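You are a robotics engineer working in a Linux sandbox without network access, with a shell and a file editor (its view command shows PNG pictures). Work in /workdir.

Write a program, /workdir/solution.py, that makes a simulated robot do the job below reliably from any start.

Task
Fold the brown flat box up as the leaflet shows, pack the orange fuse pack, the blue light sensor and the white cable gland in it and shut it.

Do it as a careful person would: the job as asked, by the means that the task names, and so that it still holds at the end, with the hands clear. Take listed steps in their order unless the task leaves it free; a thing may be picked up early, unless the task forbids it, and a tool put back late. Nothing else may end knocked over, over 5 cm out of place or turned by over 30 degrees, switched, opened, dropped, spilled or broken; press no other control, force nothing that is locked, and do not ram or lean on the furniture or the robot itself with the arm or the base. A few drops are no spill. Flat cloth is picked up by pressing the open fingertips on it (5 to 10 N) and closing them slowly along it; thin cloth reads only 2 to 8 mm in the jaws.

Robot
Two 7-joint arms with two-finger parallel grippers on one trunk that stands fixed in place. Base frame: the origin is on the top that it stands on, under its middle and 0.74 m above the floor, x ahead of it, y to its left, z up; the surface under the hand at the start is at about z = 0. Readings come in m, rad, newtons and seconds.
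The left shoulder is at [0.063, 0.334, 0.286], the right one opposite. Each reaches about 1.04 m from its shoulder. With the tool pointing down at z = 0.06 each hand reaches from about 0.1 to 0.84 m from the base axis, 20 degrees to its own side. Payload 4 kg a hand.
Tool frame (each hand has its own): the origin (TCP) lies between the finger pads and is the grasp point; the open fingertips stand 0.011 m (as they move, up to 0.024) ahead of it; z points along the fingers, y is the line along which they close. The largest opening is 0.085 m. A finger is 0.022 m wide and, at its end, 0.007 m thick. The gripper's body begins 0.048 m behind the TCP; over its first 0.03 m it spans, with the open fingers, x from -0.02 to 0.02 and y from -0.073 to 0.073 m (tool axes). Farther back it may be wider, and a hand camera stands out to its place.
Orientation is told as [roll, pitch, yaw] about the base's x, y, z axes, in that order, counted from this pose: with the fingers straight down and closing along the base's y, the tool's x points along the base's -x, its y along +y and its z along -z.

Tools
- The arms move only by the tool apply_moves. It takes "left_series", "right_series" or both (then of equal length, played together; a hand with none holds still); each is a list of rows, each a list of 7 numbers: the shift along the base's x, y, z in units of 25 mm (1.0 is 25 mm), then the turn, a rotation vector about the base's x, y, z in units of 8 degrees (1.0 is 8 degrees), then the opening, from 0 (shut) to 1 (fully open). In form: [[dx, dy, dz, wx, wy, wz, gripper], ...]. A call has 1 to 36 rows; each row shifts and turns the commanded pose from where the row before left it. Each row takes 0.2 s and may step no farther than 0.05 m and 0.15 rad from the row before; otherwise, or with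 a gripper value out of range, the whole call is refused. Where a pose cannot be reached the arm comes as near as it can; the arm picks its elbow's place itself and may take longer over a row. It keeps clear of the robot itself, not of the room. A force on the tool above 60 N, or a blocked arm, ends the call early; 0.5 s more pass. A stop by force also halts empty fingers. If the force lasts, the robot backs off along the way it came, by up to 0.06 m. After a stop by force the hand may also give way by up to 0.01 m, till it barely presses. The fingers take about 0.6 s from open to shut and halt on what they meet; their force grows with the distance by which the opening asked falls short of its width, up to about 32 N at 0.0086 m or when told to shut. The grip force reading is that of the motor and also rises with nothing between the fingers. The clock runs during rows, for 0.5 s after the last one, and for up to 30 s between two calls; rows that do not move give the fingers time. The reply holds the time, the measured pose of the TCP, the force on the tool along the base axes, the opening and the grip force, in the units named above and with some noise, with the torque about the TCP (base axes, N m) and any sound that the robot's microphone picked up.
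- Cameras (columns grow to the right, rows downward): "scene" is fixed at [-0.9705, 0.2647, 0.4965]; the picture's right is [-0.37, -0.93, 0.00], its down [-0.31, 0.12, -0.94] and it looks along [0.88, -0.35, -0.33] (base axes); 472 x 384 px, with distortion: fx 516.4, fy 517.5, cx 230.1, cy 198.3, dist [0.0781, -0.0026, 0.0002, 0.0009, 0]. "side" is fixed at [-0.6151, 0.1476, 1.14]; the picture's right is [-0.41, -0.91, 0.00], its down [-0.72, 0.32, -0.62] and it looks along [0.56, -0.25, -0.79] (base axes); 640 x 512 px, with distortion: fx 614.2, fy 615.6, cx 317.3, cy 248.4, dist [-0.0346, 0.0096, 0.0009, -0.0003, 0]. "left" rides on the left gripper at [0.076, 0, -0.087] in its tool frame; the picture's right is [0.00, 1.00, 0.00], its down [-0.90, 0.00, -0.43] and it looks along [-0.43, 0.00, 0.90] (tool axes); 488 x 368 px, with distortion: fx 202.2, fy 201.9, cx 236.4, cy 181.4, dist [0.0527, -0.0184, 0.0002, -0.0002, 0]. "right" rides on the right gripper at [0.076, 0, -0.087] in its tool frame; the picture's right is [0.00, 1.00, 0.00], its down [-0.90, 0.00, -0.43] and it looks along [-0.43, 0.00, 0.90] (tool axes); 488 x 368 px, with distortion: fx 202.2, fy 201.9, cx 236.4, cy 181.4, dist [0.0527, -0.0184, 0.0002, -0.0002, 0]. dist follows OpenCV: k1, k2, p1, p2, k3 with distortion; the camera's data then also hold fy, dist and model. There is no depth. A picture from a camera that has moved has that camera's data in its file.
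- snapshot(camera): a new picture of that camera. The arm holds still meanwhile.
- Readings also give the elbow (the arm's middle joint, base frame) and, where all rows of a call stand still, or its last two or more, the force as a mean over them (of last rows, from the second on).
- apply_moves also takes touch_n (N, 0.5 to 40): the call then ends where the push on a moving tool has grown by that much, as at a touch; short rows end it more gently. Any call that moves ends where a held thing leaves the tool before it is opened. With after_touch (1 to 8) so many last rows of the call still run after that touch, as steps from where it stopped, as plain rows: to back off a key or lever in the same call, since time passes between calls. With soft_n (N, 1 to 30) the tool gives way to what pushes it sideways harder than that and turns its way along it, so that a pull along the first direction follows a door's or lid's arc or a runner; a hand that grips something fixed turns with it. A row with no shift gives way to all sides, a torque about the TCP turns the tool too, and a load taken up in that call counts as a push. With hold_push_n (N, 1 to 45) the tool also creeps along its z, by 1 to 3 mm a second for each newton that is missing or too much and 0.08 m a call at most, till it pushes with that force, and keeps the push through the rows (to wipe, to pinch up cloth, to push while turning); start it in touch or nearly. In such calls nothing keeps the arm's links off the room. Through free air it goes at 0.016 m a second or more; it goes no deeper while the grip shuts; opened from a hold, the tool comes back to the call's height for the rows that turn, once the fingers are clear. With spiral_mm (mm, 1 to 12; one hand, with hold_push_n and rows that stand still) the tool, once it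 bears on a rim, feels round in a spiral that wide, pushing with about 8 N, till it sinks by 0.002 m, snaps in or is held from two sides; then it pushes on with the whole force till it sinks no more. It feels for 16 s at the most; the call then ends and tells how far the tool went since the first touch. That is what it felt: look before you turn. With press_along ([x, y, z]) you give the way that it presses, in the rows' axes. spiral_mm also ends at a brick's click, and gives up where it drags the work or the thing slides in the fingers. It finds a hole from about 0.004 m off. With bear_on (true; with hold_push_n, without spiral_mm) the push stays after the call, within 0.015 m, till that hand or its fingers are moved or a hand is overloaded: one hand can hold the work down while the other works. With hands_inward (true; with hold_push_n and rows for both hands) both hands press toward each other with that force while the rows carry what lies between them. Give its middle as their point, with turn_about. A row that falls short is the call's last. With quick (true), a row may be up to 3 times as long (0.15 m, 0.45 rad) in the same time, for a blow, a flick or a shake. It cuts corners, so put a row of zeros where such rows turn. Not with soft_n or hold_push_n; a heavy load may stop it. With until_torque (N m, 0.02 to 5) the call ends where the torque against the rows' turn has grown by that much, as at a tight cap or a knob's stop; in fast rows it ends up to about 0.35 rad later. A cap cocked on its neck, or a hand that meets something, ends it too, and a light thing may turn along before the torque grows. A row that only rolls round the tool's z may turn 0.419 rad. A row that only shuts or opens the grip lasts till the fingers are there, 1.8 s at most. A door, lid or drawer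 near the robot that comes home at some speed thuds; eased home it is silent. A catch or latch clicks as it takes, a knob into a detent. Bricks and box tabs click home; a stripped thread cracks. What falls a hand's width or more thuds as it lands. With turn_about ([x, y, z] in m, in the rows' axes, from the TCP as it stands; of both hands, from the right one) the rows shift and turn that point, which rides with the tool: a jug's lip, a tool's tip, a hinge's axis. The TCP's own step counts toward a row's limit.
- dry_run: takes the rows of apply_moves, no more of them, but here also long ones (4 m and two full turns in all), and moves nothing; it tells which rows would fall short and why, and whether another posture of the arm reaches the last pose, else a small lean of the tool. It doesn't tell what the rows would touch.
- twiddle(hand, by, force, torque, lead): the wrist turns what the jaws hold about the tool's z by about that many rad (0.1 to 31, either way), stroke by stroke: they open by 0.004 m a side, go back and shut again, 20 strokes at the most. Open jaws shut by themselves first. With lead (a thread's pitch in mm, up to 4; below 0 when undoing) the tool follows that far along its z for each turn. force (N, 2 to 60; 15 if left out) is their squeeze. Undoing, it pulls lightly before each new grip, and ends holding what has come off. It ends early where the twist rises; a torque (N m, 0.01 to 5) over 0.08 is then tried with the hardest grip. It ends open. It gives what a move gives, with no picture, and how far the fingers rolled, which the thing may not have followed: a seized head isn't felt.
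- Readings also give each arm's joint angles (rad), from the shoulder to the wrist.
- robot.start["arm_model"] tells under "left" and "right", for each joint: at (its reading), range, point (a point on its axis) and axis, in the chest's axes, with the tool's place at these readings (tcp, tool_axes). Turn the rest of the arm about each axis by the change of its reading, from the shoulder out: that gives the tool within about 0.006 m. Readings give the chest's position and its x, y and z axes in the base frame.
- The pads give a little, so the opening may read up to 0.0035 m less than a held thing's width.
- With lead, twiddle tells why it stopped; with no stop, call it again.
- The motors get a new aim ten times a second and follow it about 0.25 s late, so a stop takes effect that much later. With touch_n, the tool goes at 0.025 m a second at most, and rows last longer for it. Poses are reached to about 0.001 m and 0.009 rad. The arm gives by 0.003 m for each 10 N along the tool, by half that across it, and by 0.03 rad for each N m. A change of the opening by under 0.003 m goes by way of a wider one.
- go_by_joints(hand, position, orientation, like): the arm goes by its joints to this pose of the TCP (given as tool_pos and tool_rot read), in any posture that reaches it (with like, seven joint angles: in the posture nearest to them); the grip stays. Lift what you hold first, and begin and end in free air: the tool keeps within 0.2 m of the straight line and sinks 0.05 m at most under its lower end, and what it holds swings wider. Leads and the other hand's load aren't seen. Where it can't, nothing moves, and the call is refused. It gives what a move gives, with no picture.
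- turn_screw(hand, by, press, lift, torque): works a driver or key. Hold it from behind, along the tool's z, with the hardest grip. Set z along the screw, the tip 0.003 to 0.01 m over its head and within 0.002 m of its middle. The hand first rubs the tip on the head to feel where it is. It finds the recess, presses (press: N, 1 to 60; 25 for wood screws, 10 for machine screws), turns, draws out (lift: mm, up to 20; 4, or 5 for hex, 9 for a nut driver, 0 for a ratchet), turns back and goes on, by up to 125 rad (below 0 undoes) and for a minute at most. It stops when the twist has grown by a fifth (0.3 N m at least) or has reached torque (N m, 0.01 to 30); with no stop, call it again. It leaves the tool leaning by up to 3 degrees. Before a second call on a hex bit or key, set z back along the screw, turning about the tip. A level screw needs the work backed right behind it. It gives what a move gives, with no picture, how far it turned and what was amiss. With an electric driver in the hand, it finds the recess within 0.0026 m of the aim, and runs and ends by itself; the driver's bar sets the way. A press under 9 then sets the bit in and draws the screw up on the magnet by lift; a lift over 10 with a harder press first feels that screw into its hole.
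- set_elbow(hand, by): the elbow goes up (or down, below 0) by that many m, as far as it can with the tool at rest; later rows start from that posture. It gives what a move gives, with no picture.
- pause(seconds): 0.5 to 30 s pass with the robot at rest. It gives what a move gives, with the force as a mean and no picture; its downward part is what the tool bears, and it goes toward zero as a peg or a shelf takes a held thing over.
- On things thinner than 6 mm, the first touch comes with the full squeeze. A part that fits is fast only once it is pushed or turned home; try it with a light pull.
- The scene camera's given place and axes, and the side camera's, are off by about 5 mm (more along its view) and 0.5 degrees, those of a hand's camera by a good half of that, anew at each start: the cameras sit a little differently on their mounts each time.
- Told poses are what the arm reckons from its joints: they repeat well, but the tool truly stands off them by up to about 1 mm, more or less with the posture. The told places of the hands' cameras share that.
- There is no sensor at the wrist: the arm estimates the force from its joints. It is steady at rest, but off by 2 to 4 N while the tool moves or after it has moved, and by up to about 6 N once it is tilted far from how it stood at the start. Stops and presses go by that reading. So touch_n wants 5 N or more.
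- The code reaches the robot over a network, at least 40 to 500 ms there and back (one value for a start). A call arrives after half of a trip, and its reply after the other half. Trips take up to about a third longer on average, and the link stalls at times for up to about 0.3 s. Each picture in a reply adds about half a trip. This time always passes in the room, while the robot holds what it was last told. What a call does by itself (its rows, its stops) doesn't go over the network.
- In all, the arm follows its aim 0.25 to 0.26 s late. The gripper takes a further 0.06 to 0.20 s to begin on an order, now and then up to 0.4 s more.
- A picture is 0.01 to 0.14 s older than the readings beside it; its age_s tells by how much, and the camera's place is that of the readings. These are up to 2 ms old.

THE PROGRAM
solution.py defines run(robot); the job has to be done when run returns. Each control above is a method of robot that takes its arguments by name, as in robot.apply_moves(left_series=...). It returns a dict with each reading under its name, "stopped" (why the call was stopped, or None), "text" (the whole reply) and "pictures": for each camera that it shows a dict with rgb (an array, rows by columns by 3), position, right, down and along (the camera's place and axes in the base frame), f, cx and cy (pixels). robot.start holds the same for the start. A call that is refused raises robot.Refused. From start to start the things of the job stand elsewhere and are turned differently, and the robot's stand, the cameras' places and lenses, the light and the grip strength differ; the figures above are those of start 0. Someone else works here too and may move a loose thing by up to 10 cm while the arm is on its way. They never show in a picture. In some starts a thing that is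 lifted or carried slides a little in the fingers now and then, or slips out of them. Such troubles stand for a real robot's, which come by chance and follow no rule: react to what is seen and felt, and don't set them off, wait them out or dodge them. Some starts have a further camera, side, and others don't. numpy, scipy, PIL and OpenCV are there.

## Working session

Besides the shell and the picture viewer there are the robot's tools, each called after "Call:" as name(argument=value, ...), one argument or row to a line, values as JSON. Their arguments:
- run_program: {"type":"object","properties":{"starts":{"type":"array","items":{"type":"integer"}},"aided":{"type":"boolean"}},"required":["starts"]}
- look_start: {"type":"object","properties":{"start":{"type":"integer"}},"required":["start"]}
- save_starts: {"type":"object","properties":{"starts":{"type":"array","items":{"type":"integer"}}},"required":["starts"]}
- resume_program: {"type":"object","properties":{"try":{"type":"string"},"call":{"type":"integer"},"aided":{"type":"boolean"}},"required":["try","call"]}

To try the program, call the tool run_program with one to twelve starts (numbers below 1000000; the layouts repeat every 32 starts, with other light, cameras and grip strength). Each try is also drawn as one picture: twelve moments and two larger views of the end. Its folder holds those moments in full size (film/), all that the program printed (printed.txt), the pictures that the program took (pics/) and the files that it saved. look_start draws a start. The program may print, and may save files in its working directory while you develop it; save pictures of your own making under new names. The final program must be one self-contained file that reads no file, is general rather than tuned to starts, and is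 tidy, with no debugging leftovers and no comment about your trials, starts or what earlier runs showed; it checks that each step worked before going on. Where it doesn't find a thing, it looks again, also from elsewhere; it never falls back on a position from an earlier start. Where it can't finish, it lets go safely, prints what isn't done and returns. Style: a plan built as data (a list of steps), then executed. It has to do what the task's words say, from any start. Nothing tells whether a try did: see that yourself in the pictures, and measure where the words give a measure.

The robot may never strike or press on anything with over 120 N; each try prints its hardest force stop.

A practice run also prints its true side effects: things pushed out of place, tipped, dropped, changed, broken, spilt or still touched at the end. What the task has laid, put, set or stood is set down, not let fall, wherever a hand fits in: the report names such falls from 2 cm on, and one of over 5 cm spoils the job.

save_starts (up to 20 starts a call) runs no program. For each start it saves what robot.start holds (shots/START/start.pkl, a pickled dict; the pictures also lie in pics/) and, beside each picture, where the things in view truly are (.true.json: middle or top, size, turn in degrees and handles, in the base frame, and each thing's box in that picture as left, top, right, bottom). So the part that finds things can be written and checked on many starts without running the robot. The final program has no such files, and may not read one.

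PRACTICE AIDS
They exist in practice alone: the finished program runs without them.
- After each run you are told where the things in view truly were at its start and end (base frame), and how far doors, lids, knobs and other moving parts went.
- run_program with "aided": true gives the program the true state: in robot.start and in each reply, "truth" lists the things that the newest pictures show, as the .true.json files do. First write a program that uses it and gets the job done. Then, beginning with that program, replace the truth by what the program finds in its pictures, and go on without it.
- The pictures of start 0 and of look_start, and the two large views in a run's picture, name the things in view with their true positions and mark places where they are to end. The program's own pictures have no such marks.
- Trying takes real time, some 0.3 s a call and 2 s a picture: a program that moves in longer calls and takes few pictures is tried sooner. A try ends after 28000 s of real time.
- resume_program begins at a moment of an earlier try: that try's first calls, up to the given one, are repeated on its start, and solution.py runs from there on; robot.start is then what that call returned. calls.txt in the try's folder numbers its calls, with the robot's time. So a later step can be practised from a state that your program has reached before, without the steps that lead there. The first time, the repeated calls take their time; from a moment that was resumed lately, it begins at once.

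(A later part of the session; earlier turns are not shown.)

```bash
cd /workdir; cat src/4_*.py src/5_*.py
```

```text
# ---------------------------------------------------------------- planning

class Room:
    """What stands round the arms: the robot's own posts, the leaflet, and the pegboard behind the bench."""
    WAYS = unit(np.vstack([grid((-1, 0, 1), (-1, 0, 1), (0,))[[0, 1, 2, 3, 5, 6, 7, 8]], Z,
                           [(x, y, z) for x in (-300, 0, 300) for y, z in ((-265, 152.5), (265, 40.5), (0, 300))]]))
    EXTENT = (LEAFLET @ WAYS.T).max(0)

    def __init__(self):
        self.leaflet = self.bench = None
        self.doubt = 40.0

    def to_posts(self, points):
        gaps = []
        for start, end, radius in POSTS:
            along = np.clip((points - start) @ (end - start) / norm(end - start) ** 2, 0, 1)
            gaps.append(norm(points - start - along[..., None] * (end - start)) - radius)
        return np.minimum.reduce(gaps)

    def to_furniture(self, points):
        gaps = np.full(points.shape[:-1], 999.0)
        if self.leaflet is not None:
            gaps = (to_local(self.leaflet, points) @ self.WAYS.T - self.EXTENT).max(-1)
        if self.bench is not None:
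            gaps = np.minimum(gaps, BENCH_HALF[1] + 10 - to_local(self.bench, points)[..., 1])
        return gaps - self.doubt

    def gap(self, balls):
        return (np.minimum(self.to_posts(balls.centres) - 6, self.to_furniture(balls.centres)) - balls.radii).min(-1)

    def inside(self, points):
        """How far points are within the edges of the bench."""
        return (BENCH_HALF - np.abs(to_local(self.bench, points)[..., :2])).min(-1)

    def ease(self, hand, q, opening):
        """How far postures are from all limits and obstacles: 0 at one, 1 or more when well clear."""
        balls = body_balls(hand, q, opening)
        own = norm(balls.centres[..., :-10, None, :] - balls.centres[..., None, -8:-5, :]) - balls.radii[:-10, None]
        return np.minimum.reduce([
            (np.minimum(q - JOINT_LOW, JOINT_HIGH - q).min(-1) - 0.05) / 0.25, (q[..., 3] - 0.3) / 0.5,
            (np.abs(q[..., 5]) - 0.1) / 0.25, self.gap(balls) / 35, (own.min((-1, -2)) - 60) / 35])

    def rough_ease(self, role, hand, places):
        """A quick guess at the ease of each of a role's styles (columns) at many places (rows)."""
        wrists = to_world(places, role.wrists.reshape(-1, 3)).reshape(len(places), *role.wrists.shape)
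        reach = norm(wrists - SHOULDER[hand])
        bend = np.arccos(np.clip((reach ** 2 - UPPER_ARM ** 2 - FOREARM ** 2) / (2 * UPPER_ARM * FOREARM), -1, 1))
        ease = np.minimum((JOINT_HIGH[3] - 0.05 - bend) / 0.25, (bend - 0.3) / 0.5).min(-1) * (hand in role.hands)
        i, j = np.nonzero(ease > 0)
        if len(i):
            wrists, ahead = wrists[i, j], role.axes[j, :, :, 2] @ spin(-places[i, 2])
            arms = []
            for swing in (-50, 0, 50):
                elbows = elbow_for(hand, wrists, swing)
                bend = np.arccos(np.clip((unit(wrists - elbows) * ahead).sum(-1), -1, 1))
                centres, radii = arm_balls(hand, elbows, wrists)
                gap = self.gap(Balls(centres[..., 3::2, :], radii[3::2]))
                arms.append(np.minimum((JOINT_HIGH[5] - 0.05 - bend) / 0.25, gap / 35).min(-1))
            palms = Balls(to_world(places[i], role.bulk.centres[j]), role.bulk.radii)
            ease[i, j] = np.minimum.reduce([ease[i, j], np.max(arms, 0), self.gap(palms) / 35])
        return np.minimum(ease, 1)


class Style(NamedTuple):
    """One way of holding the hand for a motion: gives the pose for the motion's coordinates."""
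    pose: Callable
    cost: float = 0.0


class Role:
    """A hand's share of a step: the styles that keep it off the card and the bench, tried at key coordinates."""

    def __init__(self, styles, keys, card=(), touching=6):
        self.keys, self.hands, card = keys, HANDS, dots(card)
        kept = []
        for style in styles:
            poses = [style.pose(*key) for key in keys]
            balls = [hand_balls(pose.opening) for pose in poses]
            palms = np.array([pose.point + b[:, :3] @ pose.axes.T for pose, b in zip(poses, balls)])
            radii = balls[0][:, 3]
            if (Balls(palms[:, touching:], radii[touching:]).gap(card).min() > -1
                    and (palms[:, 6:, 2] - radii[6:]).min() > 2):
                kept.append((style, [p.point for p in poses], [p.axes for p in poses], palms))
        if not kept:
            raise Trouble("no room for the hand")
        self.styles, *arrays = zip(*kept)
        self.points, self.axes, palms = (np.array(column) for column in arrays)
        self.openings = [pose.opening for pose in poses]
        self.costs = np.array([style.cost for style in self.styles])
        self.wrists = self.points - WRIST_TO_TCP * self.axes[..., 2]
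        self.palms = Balls(palms.reshape(len(kept), -1, 3), np.tile(radii, len(keys)))
        big = np.tile(np.isin(np.arange(len(radii)), (0, 8, 9, 13, 15, 18, 20)), len(keys))
        self.bulk = Balls(self.palms.centres[:, big], self.palms.radii[big])


@cache
def hands_ease(first, second):
    """For each pair of two roles' styles, how well the hands keep clear of each other."""
    return np.array([(second.bulk.gap(Balls(centres, first.bulk.radii)) - 4) / 30 for centres in first.bulk.centres])


class Trial(NamedTuple):
    """A role played by one hand in one style, from the posture q on."""
    hand: str
    role: Role
    style: Style
    q: np.ndarray
    swept: Balls
    ease: float
    cost: float


class Choice(NamedTuple):
    trials: tuple
    ease: float
    worth: float


def trials(room, role, hand, place, q_now, loose):
    """The best ways for a hand to play a role, found by following the arm through the keys."""
    rough = room.rough_ease(role, hand, place[None])[0]
    best = [i for i in np.argsort(role.costs - rough) if rough[i] > 0][:48]
    if not best:
        return []
    way, swing, flip = grid(best, np.arange(-75, 76, 25), (1, -1)).T
    way = way.astype(int)
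    points, axes = to_world(place, role.points)[way], spin(place[2]) @ role.axes[way]
    first = q = postures(hand, points[:, 0], axes[:, 0], swing, flip)
    ease, swept = np.ones(len(q)), []
    cost = role.costs[way] + np.abs(swing) / 600 + norm(q - q_now) / 60
    for k, opening in enumerate(role.openings):
        for share in (1 / 4, 1 / 3, 1 / 2, 1, 1) if k else (0,):
            q = follow(hand, q, points[:, k], axes[:, k], share)
            ease = np.minimum(ease, room.ease(hand, q, opening))
        swept.append(body_balls(hand, q, opening))
        ok = ease > 0
        if not ok.any():
            return []
        way, first, q, ease, cost, points, axes = (a[ok] for a in (way, first, q, ease, cost, points, axes))
        swept = [Balls(balls.centres[ok], balls.radii) for balls in swept]
    swept = joined(swept)
    cost = cost + 0.3 * (swept.gap(loose) < 0)
    found = []
    for i in np.argsort(cost - ease):
        if sum(trial.style is role.styles[way[i]] for trial in found) < 4:
            found.append(Trial(hand, role, role.styles[way[i]], first[i], Balls(swept.centres[i], swept.radii),
                               ease[i], cost[i]))
    return found


def choose(room, roles, place, joints, loose, hands=HANDS):
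    """The hands, styles and postures that play one or two roles best at a place, or None."""
    options = []
    for order in itertools.permutations(hands, len(roles)):
        columns = [trials(room, role, hand, place, joints[hand], loose) for role, hand in zip(roles, order)]
        for team in itertools.product(*columns):
            ease = min(trial.ease for trial in team)
            options.append(Choice(team, ease, ease - sum(trial.cost for trial in team)))
    best = None
    for option in sorted(options, key=lambda option: -option.worth):
        if best and option.worth <= best.worth:
            break
        ease = option.ease
        if len(roles) == 2:
            a, b = option.trials
            if hands_ease(*roles)[a.role.styles.index(a.style), b.role.styles.index(b.style)] <= 0:
                continue
            ease = min(ease, (a.swept.gap(b.swept) - 4) / 30)
        if ease > 0 and (not best or option.worth - option.ease + ease > best.worth):
            best = Choice(option.trials, ease, option.worth - option.ease + ease)
    return best


def rough_worth(room, roles, places):
    """A quick guess at how well one or two roles can be played at many places; -inf where not at all."""
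    best = np.full(len(places), -np.inf)
    for order in itertools.permutations(HANDS, len(roles)):
        rows, tables = np.arange(len(places)), []
        for role, hand in zip(roles, order):
            table = room.rough_ease(role, hand, places[rows]) if len(rows) else np.zeros((0, len(role.styles)))
            ok = table.max(1) > 0
            rows, tables = rows[ok], [t[ok] for t in tables + [table]]
        ease, cost = tables[0], roles[0].costs
        if len(roles) == 2:
            ease = np.minimum(np.minimum(ease[:, :, None], tables[1][:, None]), hands_ease(*roles))
            cost = cost[:, None] + roles[1].costs
        worth = np.where(ease > 0, ease - cost, -np.inf).reshape(len(rows), cost.size).max(1)
        best[rows] = np.maximum(best[rows], worth)
    return best


class Airspace:
    """Where one arm may travel, among the room, the card and other bodies."""

    def __init__(self, room, hand, opening, card, bodies):
        self.room, self.hand, self.opening, self.bodies = room, hand, opening, bodies
        self.card = cKDTree(card)
        self.random = np.random.default_rng()

    def freedom(self, q):
        balls = body_balls(self.hand, q, self.opening)
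        near = self.card.query(balls.centres, distance_upper_bound=100)[0]
        low = (np.minimum(near - 15, balls.centres[..., 2] - 45) - balls.radii).min(-1)
        return np.minimum.reduce([low, self.room.gap(balls) - 5, balls.gap(self.bodies) - 15])

    def postures_near(self, q):
        """Postures scattered round the given ones that are free, with the fingers pointing downward."""
        q = q + self.random.normal(size=q.shape) * self.random.choice([0.12, 0.25, 0.5, 0.9], (len(q), 1))
        _, _, tcp, axes, _ = links(self.hand, q)
        q = q[(axes[:, 2, 2] < -0.4) & (tcp[:, 2] < 650) & (self.room.ease(self.hand, q, self.opening) > 0)]
        return q[self.freedom(q) > 8] if len(q) else q

    def route(self, start, goal):
        """Postures that lead from one posture to another by straight joint moves, or None."""
        ends = np.array([start, goal])
        slack = self.freedom(ends) - 2

        def free(a, b):
            q = a[..., None, :] + (b - a)[..., None, :] * np.linspace(0, 1, 24)[:, None]
            return (self.freedom(q) > np.minimum(0, (slack + 25 * norm(q[..., None, :] - ends)).min(-1))).all(-1)

        if free(start, goal):
            return [goal]
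        vias = self.postures_near(start + (goal - start) * self.random.uniform(-0.2, 1.2, (1200, 1)).clip(0, 1))[:200]
        if not len(vias):
            return None
        out, back = vias[free(start, vias)], vias[free(vias, goal)]
        length = norm(out - start)[:, None] + cdist(out, back) + norm(back - goal)
        for i, j in zip(*np.unravel_index(np.argsort(length, None)[:400], length.shape)):
            if free(out[i], back[j]):
                return [out[i], goal] if (out[i] == back[j]).all() else [out[i], back[j], goal]
        return None

    def way_out(self, start, work):
        """A route to the nearest posture that is well clear of some work, or None."""
        q = self.postures_near(np.tile(start, (3000, 1)))
        q = q[body_balls(self.hand, q, self.opening).gap(work) > 45]
        routes = (self.route(start, goal) for goal in q[np.argsort(norm(q - start))[:5]])
        return next(filter(None, routes), None)


# ---------------------------------------------------------------- driving the robot

class Arms:
    """The calls that move the arms, with a record of where each hand is told to be."""

    def __init__(self, robot):
        self.robot, self.readings = robot, robot.start
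        self.aim = {hand: self.pose(hand) for hand in HANDS}
        self.carrying = False
        self.clicks = 0

    def pose(self, hand):
        axes = Rotation.from_euler("xyz", self.readings[f"{hand}_tool_rot"]).as_matrix() @ TOOL_DOWN
        return Pose(1000 * np.array(self.readings[f"{hand}_tool_pos"]), axes,
                    min(OPEN, 1000 * self.readings[f"{hand}_gripper_width"]))

    def force(self, hand):
        return np.array(self.readings[f"{hand}_wrist_force"])

    def joints(self):
        return {hand: np.array(self.readings[f"{hand}_joint angles"]) for hand in HANDS}

    def balls(self, hand):
        return body_balls(hand, self.joints()[hand], self.pose(hand).opening)

    def call(self, control, **arguments):
        try:
            self.readings = getattr(self.robot, control)(**arguments)
        except self.robot.Refused as refusal:
            raise Trouble(f"the robot refused: {refusal}") from None
        self.clicks += self.readings["text"].count("click")
        stop = self.readings["stopped"] or ("out of reach" in self.readings["text"] and "a pose was out of reach")
        if stop:
            self.take_stock()
        return stop

    def take_stock(self):
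        """Takes the hands to be told to be where they are."""
        self.aim = {hand: self.pose(hand)._replace(opening=self.aim[hand].opening) for hand in HANDS}

    def pause(self, seconds):
        self.call("pause", seconds=seconds)

    def move(self, paths, speed):
        """Takes hands through their poses, in step with each other, at so many mm a row."""
        ahead = [{**self.aim, **dict(zip(paths, poses))} for poses in zip(*paths.values())]
        restarts = 0
        while ahead:
            ahead = [row for a, b in zip([self.aim] + ahead, ahead) for row in self.split(a, b, speed)]
            rows = ahead[:36]
            series = {f"{hand}_series": [self.row(a[hand], b[hand]) for a, b in zip([self.aim] + rows, rows)]
                      for hand in HANDS if hand in paths or restarts}
            stop = self.call("apply_moves", **series)
            if not stop:
                self.aim, ahead = rows[-1], ahead[36:]
            elif "left the tool" in stop and not self.carrying and restarts < 6:
                ahead, restarts = ahead[int(re.search(r"row (\d+)", stop)[1]) - 1:], restarts + 1
            else:
                raise Trouble(stop)

    @staticmethod
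    def split(start, end, speed):
        turns = {hand: rotvec(end[hand].axes @ start[hand].axes.T) for hand in HANDS}
        count = int(np.ceil(max(1, *[max(norm(end[hand].point - start[hand].point) / speed, norm(turns[hand]) / 0.13)
                                     for hand in HANDS]) - 1e-6))
        return [{hand: Pose(start[hand].point + share * (end[hand].point - start[hand].point),
                            cv2.Rodrigues(share * turns[hand])[0] @ start[hand].axes,
                            start[hand].opening + share * (end[hand].opening - start[hand].opening))
                 for hand in HANDS} for share in np.arange(1, count) / count] + [end]

    @staticmethod
    def row(start, end):
        return np.r_[(end.point - start.point) / 25, np.degrees(rotvec(end.axes @ start.axes.T)) / 8,
                     np.clip(end.opening / OPEN, 0, 1)].tolist()

    def travel(self, hand, route):
        """Goes by the joints from posture to posture, in hops that stay near their straight lines."""
        start, route = self.joints()[hand], list(route)
        while route:
            _, _, tcp, axes, _ = links(hand, np.linspace(start, route[0], 9))
            if norm(tcp - np.linspace(tcp[0], tcp[-1], 9)).max() > 120 or tcp[:, 2].min() < tcp[::8, 2].min() - 25:
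                route.insert(0, (start + route[0]) / 2)
                continue
            start = route.pop(0)
            stop = self.call("go_by_joints", hand=hand, position=(tcp[-1] / 1000).tolist(), like=start.tolist(),
                             orientation=Rotation.from_matrix(axes[-1] @ TOOL_DOWN).as_euler("xyz").tolist())
            if stop:
                raise Trouble(stop)
            self.aim = {**self.aim, hand: Pose(tcp[-1], axes[-1], self.aim[hand].opening)}

    def open_to(self, openings):
        paths = {hand: [self.aim[hand]._replace(opening=opening)] for hand, opening in openings.items()
                 if abs(opening - self.aim[hand].opening) > 0.5}
        if paths:
            self.move(paths, 10)

    def withdraw(self):
        """Lets go of whatever is held, down on what lies below, and lifts the hands straight up."""
        self.carrying = False
        for hand in HANDS:
            if tip_of(self.pose(hand))[2] < 100 or self.aim[hand].opening < self.pose(hand).opening - 3:
                try:
                    if self.aim[hand].opening < self.pose(hand).opening - 3:
                        self.open_to({hand: min(OPEN, self.pose(hand).opening + 16)})
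                    self.move({hand: [self.aim[hand].shifted(Z * max(30, 125 - tip_of(self.aim[hand])[2]))]}, 10)
                except Trouble as trouble:
                    print(f"the {hand} hand could not rise freely: {trouble}")
        self.take_stock()


class Worker:
    """A hand at work in its chosen style, in a frame that stands at a place."""

    def __init__(self, arms, trial, place):
        self.arms, self.hand, self.style, self.place = arms, trial.hand, trial.style, place
        self.hover = trial.role.keys[0]
        self.bias = ORIGIN

    def poses(self, path):
        return [self.style.pose(*coordinates).at(self.place) for coordinates in path]

    def go(self, *path, speed=6):
        self.arms.move({self.hand: self.poses(path)}, speed)

    def tare(self):
        self.bias = self.arms.force(self.hand)

    def force(self):
        return self.arms.force(self.hand) - self.bias

    def give(self):
        """How far the hand stands off from where it is told to be."""
        return self.arms.pose(self.hand).point - self.arms.aim[self.hand].point

    def way(self, start, end):
        """The direction from one set of coordinates to another."""
        a, b = self.poses([start, end])
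        return unit(b.point - a.point)

    def press(self, newtons):
        """Bears straight down with a force; the hand has to be in touch or nearly."""
        for _ in range(7):
            force = self.force()
            miss = Z * newtons - force
            if miss[2] < 0.1 * newtons and np.abs(miss).max() < 4:
                return
            softness = np.clip(self.give()[2] / force[2], 0.3, 1.1) if force[2] > 5 else 0.35
            step = -miss * [0.45, 0.45, softness]
            self.arms.move({self.hand: [self.arms.aim[self.hand].shifted(step * min(1, 14 / norm(step)))]}, 4)
        if self.force()[2] < 0.7 * newtons:
            raise Trouble("the hand finds nothing firm to press on")


def together(workers, paths, speed):
    workers[0].arms.move({worker.hand: worker.poses(path) for worker, path in zip(workers, paths)}, speed)
```

```bash
cd /workdir; cat src/6_*.py
```

```text
# ---------------------------------------------------------------- the job's state, and getting to the work

def apart(a, b):
    """How far two places are from each other, a degree counting as 3 mm."""
    return np.hypot(norm((a - b)[..., :2]), 3 * wrap((a - b)[..., 2]))


@cache
def viewpoints(height, away_from=None):
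    """The role of holding the hand's camera over a frame's origin, turned away from a given azimuth."""
    def style(azimuth, tilt, aside):
        axes = lean(X, tilt) @ facing(X)
        camera = height * np.array([np.tan(np.radians(8 + tilt)), aside, 1])
        pose = Pose(camera - axes @ CAMERA_AT, axes, 0.0).at((0, 0, azimuth))
        return Style(lambda: pose, abs(tilt) / 80 + abs(aside) / 2)

    return Role([style(*option) for option in grid(np.arange(0, 360, 30), (-20, 0, 20), (-0.4, 0, 0.4))
                 if away_from is None or abs(wrap(option[0] - away_from)) >= 110], [()])


class Job:
    """What is known of the box, the parts and the room, kept up to date by looking."""

    def __init__(self, robot):
        self.robot, self.arms, self.room = robot, Arms(robot), Room()
        self.cameras = {name: Camera(name, picture) for name, picture in robot.start["pictures"].items()}
        self.fixed = [name for name in self.cameras if name not in HANDS]
        self.place, self.angles = None, {}
        self.parts, self.packed = {}, set()

    def card(self, place=None):
        return to_world(self.place if place is None else place, card_points(self.angles))

    def loose(self):
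        """The parts that lie on the bench, each as a ball."""
        return {name: dots([*place[:2], 5], np.hypot(*PARTS[name].size[:2]) / 2 + 5)
                for name, place in self.parts.items() if name not in self.packed}

    def choose(self, roles, place, hands=HANDS):
        return choose(self.room, roles, place, self.arms.joints(), joined([dots(()), *self.loose().values()]), hands)

    def airspace(self, hand):
        return Airspace(self.room, hand, self.arms.pose(hand).opening, self.card(), self.arms.balls(OTHER[hand]))

    def step_aside(self, hand, work):
        route = self.airspace(hand).way_out(self.arms.joints()[hand], work)
        if route:
            self.arms.travel(hand, route)
        return bool(route)

    def bring(self, choice, busy=dots(())):
        """Takes the chosen hands to their first keys, and an idle arm out of their way and of a busy space."""
        arms, goals = self.arms, {trial.hand: trial for trial in choice.trials}
        work = joined([trial.swept for trial in choice.trials] + [busy])
        arms.open_to({hand: min(arms.aim[hand].opening, goals[hand].role.openings[0] if hand in goals else 0)
                      for hand in HANDS})
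        for hand in HANDS:
            if hand not in goals and arms.balls(hand).gap(work) < 25 and not self.step_aside(hand, work):
                raise Trouble(f"the {hand} arm finds no way out")
        waiting = list(goals)
        for _ in range(8):
            routes = ((hand, self.airspace(hand).route(arms.joints()[hand], goals[hand].q)) for hand in waiting
                      if body_balls(hand, goals[hand].q, 0).gap(arms.balls(OTHER[hand])) > 0)
            hand, route = next((found for found in routes if found[1]), (waiting[0], None))
            if route:
                arms.travel(hand, route)
                waiting.remove(hand)
            else:
                way = body_balls(hand, np.linspace(arms.joints()[hand], goals[hand].q, 6), 0)
                way = Balls(way.centres.reshape(-1, 3), np.tile(way.radii, 6))
                if not self.step_aside(OTHER[hand], way):
                    self.step_aside(OTHER[hand], goals[hand].swept)
                waiting = [hand] + [other for other in goals if other != hand]
            if not waiting:
                arms.open_to({hand: trial.role.openings[0] for hand, trial in goals.items()})
                return
        raise Trouble("the arms find no way to the work")

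    def view(self, name, picture=None):
        bodies = [self.arms.balls(hand) for hand in HANDS] + [dots(list(SHOULDER.values()), 100)]
        bodies += [dots(np.linspace(a, b, int(1.2 * norm(b - a) / radius) + 2), radius) for a, b, radius in POSTS]
        if self.arms.carrying:
            bodies += [dots(tip_of(self.arms.pose(hand), -8 * Z), 38) for hand in HANDS]
        body = joined(bodies)
        view = View(self.cameras[name], picture or self.robot.snapshot(camera=name)["pictures"][name],
                    Balls(body.centres, body.radii + 4))
        view.ignore_leaflet(self.room.leaflet)
        return view

    def view_from_above(self, place, height, hands=HANDS, away_from=None):
        """Takes a hand's camera over a place; gives its view, or None where no hand gets there."""
        place = np.array([place[0], place[1], 0.0])
        choice = self.choose([viewpoints(height, away_from)], place, hands)
        if not choice:
            return None
        self.bring(choice, dots([place + Z * share * height for share in (0.3, 0.6)], 70))
        return self.view(choice.trials[0].hand)

    def note_furniture(self, views):
        leaflet = find_leaflet(views, self.place)
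        if leaflet is not None:
            self.room.leaflet = leaflet
            for view in views:
                view.ignore_leaflet(leaflet)
            standing = np.vstack([to_world(leaflet, LEAFLET), *SHOULDER.values(), self.place])
            self.room.bench = find_bench(views, leaflet, standing)

    def note_parts(self, views):
        """Takes over where views show the parts, the nearest view counting; gives the names of those seen."""
        seen = set()
        for name in PARTS:
            finds = [find for view in views for find in find_part(view, name) if self.room.inside(find.place) > 0]
            if finds:
                place = min(finds, key=lambda find: find.doubt).place
                before = self.parts.get(name, place)
                self.parts[name] = np.array([*place[:2], before[2] + wrap(2 * (place[2] - before[2])) / 2])
                seen.add(name)
        return seen

    def survey(self):
        """Finds the blank, the furniture and the parts, and learns how the cameras sit on the hands."""
        first = [self.view(name, picture) for name, picture in self.robot.start["pictures"].items()]
        self.place = find_blank(first)
        if self.place is None:
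            raise Trouble("the flat box is nowhere to be seen")
        self.note_furniture(first)
        views = []
        for hand in HANDS:
            azimuth = None
            for _ in range(2):
                view = self.view_from_above(to_world(self.place, 40 * Y[None])[0], 430, [hand], azimuth)
                views += [view] if view else []
                azimuth = round(np.degrees(np.arctan2(*self.arms.pose(hand).axes[1::-1, 0])))
        views += [self.view(name) for name in self.fixed]
        self.place = fit_box(views, find_blank(views), {}, calibrate=True).place
        self.note_furniture(views)
        self.room.doubt = 12.0
        self.note_parts(views)

    def look(self, *hands):
        """Brings the box's place up to date from the given hands' cameras."""
        views = [self.view(hand) for hand in hands]
        fit = fit_box(views, self.place, self.angles, list(self.angles))
        self.place = fit.place
        return views

    def begin(self, roles, path=()):
        """Gets hands to the start of roles on the box, clears parts out of their way, and makes sure of the box."""
        for _ in range(6):
            planned, choice = self.place, self.choose(roles, self.place)
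            if not choice:
                raise Trouble("the hands do not reach the work")
            zone = joined([trial.swept for trial in choice.trials] + [dots(self.card(), -25)]
                          + [dots(self.card(place)[::3], 12) for place in path])
            if self.clear_away(zone):
                continue
            dome = grid((-60, 60), (-110, 0, 110, 220), (80,))
            self.bring(choice, dots(to_world([self.place, *path], dome), 105))
            self.look(*[trial.hand for trial in choice.trials])
            if apart(planned, self.place) < 20 and not self.in_the_way(zone):
                workers = [Worker(self.arms, trial, self.place) for trial in choice.trials]
                together(workers, [[worker.hover] for worker in workers], 20)
                return workers
        raise Trouble("the things do not stay where they were seen")

    def in_the_way(self, zone):
        return [name for name, ball in self.loose().items() if ball.gap(zone) < 0]

    def clear_away(self, zone):
        """Puts the parts that lie in a zone on free spots of the bench; tells whether there were any."""
        names = self.in_the_way(zone)
        for name in names:
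            spots = to_world(self.room.bench, grid(*[np.arange(70 - half, half - 69, 29) for half in BENCH_HALF], [0]))
            others = joined([dots(())] + [ball for other, ball in self.loose().items() if other != name])
            balls = Balls(spots[:, None] + Z * 10, np.array([40.0]))
            room = np.minimum(balls.gap(joined([zone, dots(self.card()[::3])])), 200)
            worth = room - 0.3 * norm(spots - self.parts[name] * [1, 1, 0])
            worth[(room < 20) | (balls.gap(others) < 25) | (self.room.gap(balls) < 80)] = -np.inf
            for _ in range(12):
                spot = spots[np.argmax(worth)]
                if np.isfinite(worth.max()) and self.plan_lift(name, [self.parts[name], spot + Z * self.parts[name][2]]):
                    self.shift_part(name, lambda: spot + Z * self.parts[name][2])
                    break
                worth[norm(spots - spot) < 70] = -np.inf
            else:
                raise Trouble(f"there is no free spot for the {name}")
        return bool(names)

    def plan_lift(self, name, ends):
        try:
            return self.choose([lifting(PARTS[name], ends, self.card())], ORIGIN)
        except Trouble:
            return None

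    def find_again(self, name, views=()):
        """Makes sure of where a part lies: in the views given, else from above it, else from elsewhere."""
        if name in self.note_parts(views):
            return
        middles = [self.parts[name]] if name in self.parts else []
        middles += [self.place, *to_world(self.room.bench, grid((0, 330, -330), (-110, 110), [0]))]
        for middle in middles:
            view = self.view_from_above(middle, 380)
            if view and name in self.note_parts([view]):
                return
        raise Trouble(f"the {name} is nowhere to be seen")

    def shift_part(self, name, target, boxed=False):
        """Picks a part up and sets it down on the bench or in the box, at the place that target() gives."""
        arms, width = self.arms, PARTS[name].size[1]
        for _ in range(4):
            ends = [self.parts[name], target()]
            choice = self.plan_lift(name, ends)
            if not choice:
                raise Trouble(f"no hand can take the {name} to its place")
            self.bring(choice)
            hand = Worker(arms, choice.trials[0], ORIGIN)
            self.find_again(name, [self.view(hand.hand)])
            if apart(ends[0], self.parts[name]) < 45 and norm(arms.joints()[hand.hand] - choice.trials[0].q) < 0.2:
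                break
        else:
            raise Trouble(f"the {name} does not stay where it was seen")
        ends[0] = self.parts[name]
        hand.go((0, 60, width + 24), speed=20)
        hand.go((0, 3, width + 24), speed=8)
        hand.go((0, 3, 0))
        if abs(arms.pose(hand.hand).opening - width) > 9:
            raise Trouble(f"the fingers missed the {name}")
        arms.carrying = True
        hand.go(*[(share, None, 0) for share in np.linspace(0, 1, 7)], speed=18)
        if boxed:
            self.look(hand.hand)
            ends[1] = target()
        low = 3.5 + CARD * boxed
        hand.go((1, None, 0), (1, low + 14, 0), speed=10)
        hand.go((1, low, 0), speed=4)
        if arms.pose(hand.hand).opening < width - 9:
            raise Trouble(f"the {name} slipped out of the fingers")
        arms.carrying = False
        hand.go((1, low, width + 14))
        hand.go((1, 30, width + 14), speed=8)
        hand.go((1, 110, width + 14), speed=20)
        self.parts[name] = ends[1]
        return hand.hand

    def berth(self, places, angles):
        """How far the box, folded so and at these places, is from the furniture, the posts and the bench's edge."""
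        card = np.vstack([card_points(angles)[::9], *[PANELS[n].corners @ R.T + t for n, (R, t) in fold(angles).items()]])
        gaps = self.room.inside(to_world(places, np.vstack([PANELS["floor"].corners, 215 * Y]))).min(1) - 10
        on = np.nonzero(gaps > -60)[0]
        points = to_world(places[on], card)
        gaps[on] = np.minimum.reduce([gaps[on], self.room.to_furniture(points).min(1) - 5,
                                      self.room.to_posts(points[:, card[:, 2] > 8]).min(1, initial=99) - 10])
        return gaps

    def stations(self, demands):
        """Places that the box can slide to, best first for the coming steps, with how well each suits them."""
        steps = np.arange(-630, 631, 30)
        places = self.place + grid(steps, steps, np.arange(-90, 91, 10) if self.angles else [0])
        places = places[self.room.inside(places * [1, 1, 0]) > 90]
        least = min(0, self.berth(self.place[None], self.angles)[0] - 3)
        for share in (1, 0.5, 0.25, 0.75, 0.12, 0.37, 0.62, 0.87):
            places = places[self.berth(between(self.place, places, share), self.angles) > least * (1 - share ** 3)]
        worth = -apart(places, self.place) / 1500
        for ball in self.loose().values():
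            near = cdist(to_world(places, card_points(self.angles)[::25]).reshape(-1, 3), ball.centres) < 60
            worth -= 0.15 * near.reshape(len(places), -1).any(1)
        alive, angles = np.arange(len(places)), self.angles
        for k, (roles, folds) in enumerate(demands):
            angles = {**angles, **folds}
            alive = alive[self.berth(places[alive], angles) > 0]
            rough = rough_worth(self.room, roles, places[alive])
            alive, rough = alive[np.isfinite(rough)], rough[np.isfinite(rough)]
            worth[alive] += 0.7 ** k * (0.8 + rough)
            if k == 0:
                able = alive
            alive = alive[np.argsort(-worth[alive])[:600]]
        able = able[np.argsort(-worth[able])]
        return places[able], worth[able]

    def settle(self, demands, move_anyway=False):
        """Slides the box to a better place, unless the hands can do the next step well where it is."""
        roles, folds = demands[0]
        here = self.berth(self.place[None], {**self.angles, **folds})[0] > -8 and self.choose(roles, self.place)
        if here and here.ease > 0.3 and not move_anyway:
            return
        best = (here.ease + 0.1 if here and not move_anyway else 0, None)
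        places, _ = self.stations(demands)
        places = places[apart(places, self.place) > (60 if move_anyway else 20)]
        for _ in range(25):
            if not len(places) or best[0] > 0.45:
                break
            there = self.choose(roles, places[0])
            if there and there.ease > best[0] and self.choose([sliding(self, places[0])], self.place):
                best = there.ease, places[0]
            places = places[apart(places, places[0]) > 45]
        if best[1] is not None:
            (carry_box if self.angles else drag_blank)(self, best[1])

    def check(self, folds):
        """Measures hinges; tells whether each stands in its range."""
        self.angles = {**self.angles, **{name: angles[1] for name, angles in folds.items()}}
        self.look(*HANDS)
        return all(low <= self.angles[name] <= high for name, (low, _, high) in folds.items())
```

```bash
cd /workdir; cat src/7_*.py src/8_*.py
```

```text
# ---------------------------------------------------------------- ways of holding the hand

HOVER = 115
SWAYS = (0, -12, 12, -25, 25)


def standing(*states):
    """Points of the card that is off the bench in any of these states."""
    points = np.vstack([card_points(angles) for angles in states])
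    return points[points[:, 2] > 8]


def planar(root, out, camera, sway):
    """Poses in the upright plane along a level direction: how far out, how high, the outward tilt, the opening.

    With the camera in that plane, the point meant is on the fingertips' inward edge; else it is their middle.
    """
    upright, edge = turn(out, sway) @ facing(camera), -11 * (camera @ out) * X
    rise = abs(sin(sway)) * (7 if edge.any() else 11)

    def pose(r, z, tilt=0, opening=0):
        return tip_at(root + out * r + Z * (z + rise), lean(out, tilt) @ upright, opening, edge)

    return pose


def in_plane(root, out, cameras, sways=SWAYS, offsets=(0,)):
    return [Style(planar(root + offset * np.cross(Z, out), out, camera, sway), abs(sway) / 150 + abs(offset) / 300)
            for camera in cameras for sway in sways for offset in offsets]


def span(inner, outer):
    """Plane coordinates that put the two open fingertips at two points of the plane."""
    (r0, z0), (r1, z1) = inner, outer
    return (r0 + r1) / 2, (z0 + z1) / 2, np.degrees(np.arctan2(z0 - z1, r1 - r0)), np.hypot(r1 - r0, z1 - z0)


def outer_tip(r, z, tilt, opening):
    """Plane coordinates that put the outer one of the open fingertips at a point."""
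    return r - opening / 2 * cos(tilt), z + opening / 2 * sin(tilt), tilt, opening


def pressing(spot, spread, tilts):
    """Styles that set the shut fingertips on the card near a spot, the hand leaning any way."""
    def style(azimuth, tilt, roll):
        away = spin(azimuth) @ X
        axes = lean(away, tilt) @ facing(spin(azimuth + roll) @ X)
        point = spot + spread * away + Z * (CARD + np.abs(axes[2, :2]) @ (11, 7))
        return Style(lambda z, shift=ORIGIN: tip_at(point + Z * z + shift, axes), tilt / 250 + 0.03 * bool(roll))

    return [style(*option) for option in grid(np.arange(0, 360, 30), tilts, (0, 90, 180, 270))
            if option[1] or not option[2]]


@cache
def holding(y, spread_x, spread_y, *states):
    """The role of holding the box down near a point of its middle line."""
    return Role(pressing(y * Y, np.array([spread_x, spread_y, 0]), (15, 27, 38)), [(HOVER,), (50,), (0,)],
                standing(*[dict(state) for state in states]), touching=0)


def hold_down(holder, newtons):
    holder.go((14,), speed=12)
    holder.tare()
    holder.go((-2,), speed=5)
    holder.press(newtons)


def let_go(holder):
    holder.go((4,), speed=8)
    holder.go(holder.hover, speed=25)


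# ---------------------------------------------------------------- moving the things

def lifting(part, ends, card):
    """The role of taking a part from one place to another; a height of None is just clear of the card."""
    width = part.size[1]

    def style(side, tilt, half_turn, bow):
        axes = lean(X, tilt) @ facing(side * X)

        def place(share):
            across = unit(np.cross(Z, ends[1] - ends[0]))
            return between(ends[0], ends[1] + Z * half_turn, share) + bow * sin(180 * share) * across

        def pose(share, z, opening):
            if z is None:
                near = [place(s)[:2] for s in np.clip(share + np.linspace(-1, 1, 7) / 6, 0, 1)]
                z = 14 + card[cdist(card[:, :2], near).min(1) < 62, 2].max(initial=18)
            return tip_at(Z * (z + 11 * abs(sin(tilt))), axes, width)._replace(opening=opening).at(place(share))

        return Style(pose, abs(tilt) / 100 + abs(bow) / 800 + abs(wrap(ends[1][2] + half_turn - ends[0][2])) / 1200)

    keys = [(0, 110, width + 24), (0, 3, width + 24), *[(share, None, 0) for share in np.linspace(0, 1, 7)],
            (1, 6, width + 14), (1, 110, width + 14)]
    options = grid((1, -1), (0, -15, 15, -30, 30), (0, 180), (0, -130, 130))
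    return Role([style(*option) for option in options], keys, card[card[:, 2] > 8])


def sliding(job, target):
    """The role that slides the box to a place: by a wall that stands, or with a fingertip on the flat blank."""
    goal = np.r_[to_local(job.place, target * [1, 1, 0])[:2], wrap(target[2] - job.place[2])]
    if not job.angles:
        stroke = unit(goal * [1, 1, 0]) * min(170, norm(goal[:2]) / 0.55)
        styles = [style for y in (0, 205) for style in pressing(y * Y - stroke / 4, 0, (0, 20, 35))]
        return Role(styles, [(HOVER,), (0,), (0, stroke / 2), (0, stroke), (HOVER, stroke)])
    walls = {"left side": (-X, 96.5), "right side": (X, 96.5)}
    if job.angles.get("front wall", 0) > 80:
        walls["front wall"] = -Y, 78

    def carried(style, slant):
        def pose(z, opening, share):
            grip = style.pose(z * sin(slant), z * cos(slant), slant)
            return grip._replace(opening=opening).at(between(ORIGIN, goal, share))

        return Style(pose, style.cost)

    styles = [carried(style, 90 - job.angles[name]) for name, (out, r) in walls.items()
              for style in in_plane(out * r, out, (np.cross(Z, out), np.cross(out, Z)))]
    return Role(styles, [(HOVER, 36, 0), (22, 36, 0), (22, 0, 1 / 3), (22, 0, 2 / 3), (22, 30, 1), (HOVER, 30, 1)])


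def drag_blank(job, target):
    """The flat blank follows a pressed fingertip about half the way, so it takes several strokes."""
    for _ in range(10):
        if norm((target - job.place)[:2]) < 15:
            return
        target = np.r_[target[:2], job.place[2]]
        role = sliding(job, target)
        finger, = job.begin([role], between(job.place, target, np.linspace(0, 1, 6)[:, None]))
        stroke = spin(job.place[2]) @ role.keys[-1][1]
        hold_down(finger, 10)
        job.arms.move({finger.hand: [job.arms.aim[finger.hand].shifted(stroke)]}, 9)
        finger.go((20, role.keys[-1][1]), role.keys[-1], speed=20)
        job.place = job.place + 0.55 * stroke
        job.look(finger.hand)


def carry_box(job, target):
    start = job.place
    hand, = job.begin([sliding(job, target)], between(start, target, np.linspace(0, 1, 7)[:, None]))
    hand.go((22, 36, 0), speed=10)
    hand.go((22, 0, 0))
    hand.go(*[(22, 0, share) for share in np.linspace(0, 1, 9)[1:]], speed=14)
    hand.go((22, 30, 1))
    hand.go((HOVER, 30, 1), speed=15)
    job.place = job.place + target - start
    job.look(hand.hand)


# ---------------------------------------------------------------- folding

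SIDES_UP = {"left side": 80, "right side": 80}
EARS_IN = {**SIDES_UP, **{f"{side} {end} ear": 84 for side in SIDES for end in ENDS}}
CURLED = {**EARS_IN, "front wall": 19, "wall top": 64}
TRAY = {name: 90 for name in [*EARS_IN, "front wall", "wall top", "inner wall"]}
WINGS_UP = {**TRAY, "left wing": 96, "right wing": 96}
LID_READY = {**WINGS_UP, "flap": 63, "back wall": 37}


def frozen(angles):
    return tuple(angles.items())


def bear_on_edges(fingers, edge, newtons):
    """Sets fingertips on the bench outside edges of the card and pushes in with a force; gives how deep each aims."""
    together(fingers, [[(edge + 8, 6)]] * len(fingers), 12)
    for finger in fingers:
        finger.tare()
    outward = [finger.way((0, 0), (1, 0)) for finger in fingers]
    depths = np.full(len(fingers), 0.45 * newtons)
    together(fingers, [[(edge + 8, -2), (edge - depth, -2)] for depth in depths], 5)
    for _ in range(4):
        force = np.mean([finger.force() @ out for finger, out in zip(fingers, outward)])
        if force > 0.9 * newtons or depths.max() >= 1.3 * newtons:
            break
        gives = np.array([max(3, finger.give() @ out) for finger, out in zip(fingers, outward)])
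        depths = np.minimum(depths + gives * (newtons / max(force, 0.4 * newtons) - 1), 1.3 * newtons)
        together(fingers, [[(edge - depth, -2)] for depth in depths], 4)
    return depths


def prise_up(fingers, width, newtons):
    """Starts panels of a width folding by pushing on their edges and lifting, then gets under them."""
    depths = bear_on_edges(fingers, width, newtons)
    together(fingers, [[(width * cos(a) - depth * cos(max(0, a - 10)), width * sin(a) - 2 - 11 * sin(max(0, a - 10)))
                        for a in range(5, 41, 5)] for depth in depths], 3)
    fingers[0].arms.pause(2)
    together(fingers, [[(width - 8, 27), (width + 9, 30), (width + 9, 1), (width - 7, 1)]] * len(fingers), 8)


def crease(finger, width, beyond, seconds):
    """Pushes a started panel upright and on through further points, and holds it there for the crease to set."""
    rising = [(width * cos(a) - 7, 1 + width * (sin(a) - sin(15)) - max(0, a - 45) / 5.5) for a in (25, 35, 45, 60, 75, 90)]
    finger.go(*rising, *beyond, speed=6)
    finger.arms.pause(seconds)
    finger.go(*beyond[-2::-1], (-3, 31), (14, 30), speed=10)


@cache
def edge_roles(hinge, y, width, state):
    keys = [(width + 8, HOVER), (width + 8, -2), (-3, 2), (-30, 15), (20, HOVER)]
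    return tuple(Role(in_plane(np.array([sx * hinge, y, 0]), sx * X, (X, -X)), keys, standing(dict(state)))
                 for sx in SIDES.values())


def fold_pair(job, roles, width, newtons, beyond):
    """Folds two opposite panels up; the hands push against each other, so the blank stays where it is."""
    fingers = job.begin(roles)
    prise_up(fingers, width, newtons)
    first, second = fingers
    crease(first, width, beyond, 5)
    first.go((14, 2), (-3, 2), speed=10)
    crease(second, width, beyond, 5)
    together(fingers, [[(25, 30), (25, HOVER)]] * 2, 20)


@cache
def ear_roles(side, end):
    """One hand holds the floor down; the other's fingertip circles the ear's hinge, from outside or from over it."""
    sx, sy = SIDES[side], ENDS[end]

    def circling(axes, radius, climb, cost):
        def pose(angle, z=0):
            r, height = radius - 6 * climb * np.clip(angle / 90, 0, 1), 14 + 22 * climb * np.clip(angle / 55, 0, 1)
            angle = max(angle, -45 + 10 * climb)
            return tip_at((sx * (97 - r * sin(angle)), sy * (78 + r * cos(angle)), max(z, height)), axes)

        return Style(pose, cost)

    styles = [circling(lean(sx * X, 6) @ lean(sy * Y, tilt) @ facing(camera), 42, 0, abs(tilt - 20) / 150)
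              for tilt in (5, 14, 24, 34) for camera in (X, -X)]
    styles += [circling(lean(sx * X, 18) @ lean(-sy * Y, 27) @ facing(camera), 52, 1, 0.25) for camera in (Y, -Y)]
    others = [name for name in PANELS if name != f"{side} {end} ear"]
    card = np.vstack([card_points(state, others) for state in (SIDES_UP, EARS_IN)])
    return (holding(0, 35, 30, frozen(SIDES_UP), frozen(EARS_IN)),
            Role(styles, [(-45, HOVER), (-45,), (40,), (130,), (45, HOVER)], card[card[:, 2] > 8]))


def fold_ear(job, roles):
    holder, finger = job.begin(roles)
    hold_down(holder, 16)
    finger.go((-45,), speed=12)
    finger.go(*[(angle,) for angle in (-20, 0, 25, 45, 70, 90, 105, 120, 130)], speed=8)
    job.arms.pause(5)
    finger.go((100,), (70,), (45,), (45, HOVER), speed=20)
    let_go(holder)


def inner_face(wall, bend, r):
    """In the front plane, the point r along the inner wall's outside; it is bent so far against the front wall."""
    angles = wall + np.array([0, min(90, bend * (0.6 - max(0, bend - 120) / 600)), bend])
    lengths = np.array([51, 6.8, r])
    return 81.6 + lengths @ cos(angles) + 1.5 * sin(angles[2]), 1.5 + lengths @ sin(angles) - 1.5 * cos(angles[2])


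CURL = [(*inner_face(wall, bend, 33), tilt) for wall, bend, tilt in
        ((10, 25, 45), (25, 45, 35), (35, 70, 20), (38, 100, 5), (36, 120, 0), (32, 138, 0))]
RAISE = [outer_tip(81.6 + 44 * cos(a) + 1.5 * sin(a), 1.5 + 44 * sin(a) - 1.5 * cos(a), 35, OPEN)
         for a in (25, 40, 55, 70, 80, 86)]
ROLL = [span(inner_face(90, bend, 42), (78, z)) for bend, z in
        ((62, 46), (80, 42), (95, 38), (110, 32), (125, 24), (140, 16))]


@cache
def front_roles(across):
    """One hand holds the floor down while the other works on the front wall, its fingers across or along it."""
    if across:
        keys = [outer_tip(170, HOVER, 35, OPEN), outer_tip(160, 7, 35, OPEN), RAISE[-1], ROLL[0], ROLL[2],
                (78, 7, 0, 30), (78, HOVER, 0, 30)]
        worker = Role(in_plane(ORIGIN, -Y, (X, -X), (0, -10, 10, -20, 20)), keys)
    else:
        keys = [(197, HOVER), (197, -2), (128, 78), (190, 17, 45), CURL[2], CURL[-1], (180, HOVER)]
        worker = Role(in_plane(ORIGIN, -Y, (Y, -Y)), keys, standing(EARS_IN))
    return holding(25, 25, 15, frozen(EARS_IN)), worker


def curl_front(job, roles):
    """Lifts the front strip by its edge, then creases the wall top so that the inner wall will roll in."""
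    holder, finger = job.begin(roles)
    hold_down(holder, 27)
    depth, = bear_on_edges([finger], 188.5, 12)
    path = []
    for a in (6, 12, 18, 24):
        angles, lengths = a * np.array([1, 1.55, 2.05]), np.array([51, 6.8, 48.6])
        path.append((81.6 + lengths @ cos(angles) - depth * cos(2 * a - 10), lengths @ sin(angles) - 2 - 3 * sin(2 * a)))
    finger.go(*path, (152, 68), (140, 75), (128, 78), speed=3.5)
    job.arms.pause(4)
    finger.go((150, 72), (200, 72), speed=10)
    finger.go((200, 30, 45), (190, 17, 45), speed=20)
    finger.go(*CURL, speed=4.5)
    job.arms.pause(5)
    finger.go(inner_face(32, 100, 33), inner_face(25, 70, 38), (175, 85), (180, HOVER), speed=10)
    let_go(holder)


def lock_front(job, roles):
    """The outer finger raises the front wall, the inner one rolls the inner wall down; a press sets the tabs."""
    holder, hand = job.begin(roles)
    hold_down(holder, 27)
    hand.go(outer_tip(170, 30, 35, OPEN), speed=12)
    hand.go(outer_tip(160, 7, 35, OPEN), outer_tip(130, 7, 35, OPEN), *RAISE)
    hand.tare()
    for coordinates in ROLL:
        hand.go(coordinates)
        if norm(hand.force()) > 42:
            raise Trouble("the inner wall jams")
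    for coordinates in ((81, 7, 0, 36), (81, 7, 0, 28), (81, 7, 0, 20), (81, 7, 0, 12), (79, 7, 0, 0)):
        hand.go(outer_tip(*coordinates))
    job.arms.pause(2)
    hand.go((78, 7, 0, 28))
    hand.go((78, 72, 0, 28), speed=15)
    hand.go((78, 72))
    hand.tare()
    hand.go((78, 50), speed=5)
    hand.press(32)
    job.arms.pause(1)
    hand.go((78, 60), (78, HOVER), speed=15)
    let_go(holder)


@cache
def flap_roles():
    keys = [(52, HOVER), (52, -2), (-16, 28), (30, HOVER)]
    return (holding(200, 15, 15, frozen(WINGS_UP)),
            Role(in_plane(285.2 * Y, Y, (Y, -Y), offsets=(0, -30, 30)), keys, standing(WINGS_UP)))


def fold_flap(job, roles):
    """The flap is left well short of square: its spring is what keeps the lid shut."""
    holder, finger = job.begin(roles)
    hold_down(holder, 32)
    prise_up([finger], 43.8, 19)
    crease(finger, 43.8, [(-15.7, 28.2)], 4)
    finger.go((30, HOVER), speed=20)
    let_go(holder)


@cache
def back_wall_roles():
    """A grip on the front wall that tips the tray over the back wall's crease, drawing it forward as it goes."""
    hinge = np.array([0, 81.6, CARD / 2])

    def tipping(style, draw):
        def pose(z, opening, angle=0, lift=0):
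            grip, R = style.pose(0, z), turn(X, -angle)
            return Pose(hinge + R @ (grip.point - hinge) - Y * draw * min(1, angle / 40) + Z * lift, R @ grip.axes, opening)

        return Style(pose, style.cost)

    styles = [tipping(style, draw) for style in in_plane(-78 * Y, -Y, (X, -X), SWAYS + (-35, 35)) for draw in (0, 75, 150)]
    return Role(styles, [(HOVER, 28), (14, 28), (14, 0, 20), (14, 0, 40), (14, 0, 66), (14, 0, 92)]),


def fold_back_wall(job, roles):
    hand, = job.begin(roles)
    hand.go((14, 28), speed=10)
    hand.go((14, 0))
    angles = (5, 10, 15, 20, 30, 40, 50, 60, 70, 80, 92)
    hand.go(*[(14, 0, angle, -2) for angle in angles], speed=18)
    job.arms.pause(5)
    hand.go(*[(14, 0, angle, 1) for angle in angles[-2::-1]], (14, 0), speed=22)
    hand.go((14, 28))
    hand.go((HOVER, 28), speed=15)


# ---------------------------------------------------------------- packing and shutting

def packing_roles(job, name):
    """What packing asks of the box's place: a hand that can pick the part up has to reach the part's slot."""
    slot = np.array(PARTS[name].slot, float)
    role = lifting(PARTS[name], [slot, slot], card_points(LID_READY))
    pick = lifting(PARTS[name], [job.parts[name]] * 2, np.zeros((0, 3)))
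    role.hands = [hand for hand in HANDS if job.room.rough_ease(pick, hand, ORIGIN[None]).max() > 0.1]
    return role,


def pack(job, _, name):
    slot = np.array(PARTS[name].slot, float)
    job.shift_part(name, lambda: to_world(job.place, slot[None] * [1, 1, 0])[0] + Z * (job.place[2] + slot[2]), True)
    job.packed.add(name)


def on_lid(angle, r):
    """In the back plane, the point r along the lid's outside when it stands so far open."""
    return 81.6 - r * cos(angle) + 1.5 * sin(angle), 52.5 + r * sin(angle) + 1.5 * cos(angle)


SWING = [(81.6 + r * cos(a), r * sin(a) - 3, 25) for a, r in ((40, 192), (48, 190), (60, 185), (75, 180), (90, 175),
                                                              (100, 172), (108, 168), (116, 163), (124, 157), (132, 151))]


@cache
def shutting_roles():
    rear = [(290, 215, 25), (290, 100, 25), SWING[2], SWING[-1], span(on_lid(30, 62), (84, 38)),
            span(on_lid(-6, 62), (84, 28)), span(on_lid(40, 62), (110, 70))]
    front = [(125, HOVER, 30, OPEN), (84, 38, 30, OPEN), (125, 110, 40, OPEN), (58, 75, 40, OPEN)]
    return (Role(in_plane(ORIGIN, Y, (X, -X)), rear), Role(in_plane(ORIGIN, -Y, (-Y,), (0, -8, 8)), front))


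def shut_lid(job, roles):
    """The rear hand swings the lid over and presses it home; the front one stops the box, then tucks the flap in."""
    rear, front = job.begin(roles)
    front.go((100, 38, 30, OPEN), speed=12)
    front.go((84, 38, 30, OPEN))
    rear.go((290, 100, 25), (255, 105, 25), *SWING, speed=12)
    near, far = np.array(on_lid(30, 62)), np.array(on_lid(30, 110))
    rear.go(span(far, far + (4, -3)), span(far, far + (57, -40)), span(near, near + (62, -42)), span(near, (84, 38)), speed=8)
    front.go((125, 50, 40, OPEN), (125, 110, 40, OPEN), speed=20)
    rear.go(span(on_lid(22, 62), (84, 36)), speed=8)
    front.go(*[(r, z, 40, OPEN) for r, z in ((88, 100), (76, 90), (68, 80), (58, 75))], speed=8)
    rear.go(span(on_lid(16, 62), (84, 34)), span(on_lid(10, 62), (84, 32)), speed=8)
    front.go((100, 80, 40, OPEN), speed=8)
    rear.go(span(on_lid(4, 62), (84, 30)), span(on_lid(-6, 62), (84, 28)), speed=6)
    job.arms.pause(3)
    rear.go(span(on_lid(3, 62), (88, 32)), span(on_lid(40, 62), (110, 70)), span((30, 170), (100, 140)), speed=10)
    front.go((140, HOVER + 20, 40, OPEN), speed=20)


# ---------------------------------------------------------------- the plan

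class Step(NamedTuple):
    """What to do, the hands' roles in it, and for each hinge that it folds (least, usual, most) degrees."""
    name: str
    roles: Callable
    act: Callable
    folds: dict = {}

    def demand(self, job):
        return self.roles(job), {name: angles[1] for name, angles in self.folds.items()}


PLAN = [
    Step("fold the sides up", lambda job: edge_roles(96.5, 0, 51.5, ()),
         partial(fold_pair, width=51.5, newtons=27, beyond=[(-16, 28), (-26, 22)]),
         {"left side": (68, 80, 100), "right side": (68, 80, 100)}),
    *[Step(f"turn the {side} {end} ear in", lambda job, key=(side, end): ear_roles(*key), fold_ear,
           {f"{side} {end} ear": (70, 84, 110)}) for end in ("back", "front") for side in SIDES],
    Step("crease the front wall", lambda job: front_roles(False), curl_front,
         {"front wall": (5, 19, 60), "wall top": (45, 64, 100)}),
    Step("roll the inner wall in and lock its tabs", lambda job: front_roles(True), lock_front,
         {"front wall": (82, 90, 100), "wall top": (75, 90, 105), "inner wall": (75, 90, 105)}),
    Step("fold the lid's wings", lambda job: edge_roles(92.2, 215, 43.8, frozen(TRAY)),
         partial(fold_pair, width=43.8, newtons=25, beyond=[(-16, 28), (-26, 20), (-35, 9)]),
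         {"left wing": (86, 96, 125), "right wing": (86, 96, 125)}),
    Step("fold the lid's flap", lambda job: flap_roles(), fold_flap, {"flap": (52, 63, 85)}),
    Step("fold the back wall up", lambda job: back_wall_roles(), fold_back_wall, {"back wall": (25, 37, 70)}),
    *[Step(f"pack the {name}", partial(packing_roles, name=name), partial(pack, name=name)) for name in PARTS],
    Step("shut the lid", lambda job: shutting_roles(), shut_lid,
         {"back wall": (82, 90, 100), "lid": (84, 92, 100), "flap": (60, 85, 100)}),
]


def carry_out(job, steps):
    """Does the first of the steps and checks it, with up to four attempts; tells whether it worked."""
    step = steps[0]
    for attempt in range(4):
        try:
            demands = [coming.demand(job) for coming in steps[:6]]
            job.settle(demands)
            step.act(job, demands[0][0])
            if job.check(step.folds):
                return True
            print(f"{step.name}: not yet as it should be")
        except Trouble as trouble:
            print(f"{step.name}: {trouble}")
            job.arms.withdraw()
    return False


def run(robot):
    job, steps = Job(robot), list(PLAN)
    try:
        job.survey()
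        while steps and carry_out(job, steps):
            print("done:", steps.pop(0).name)
    except Trouble as trouble:
        print(trouble)
    job.arms.withdraw()
    if steps:
        print("not done:", "; ".join(step.name for step in steps))
```

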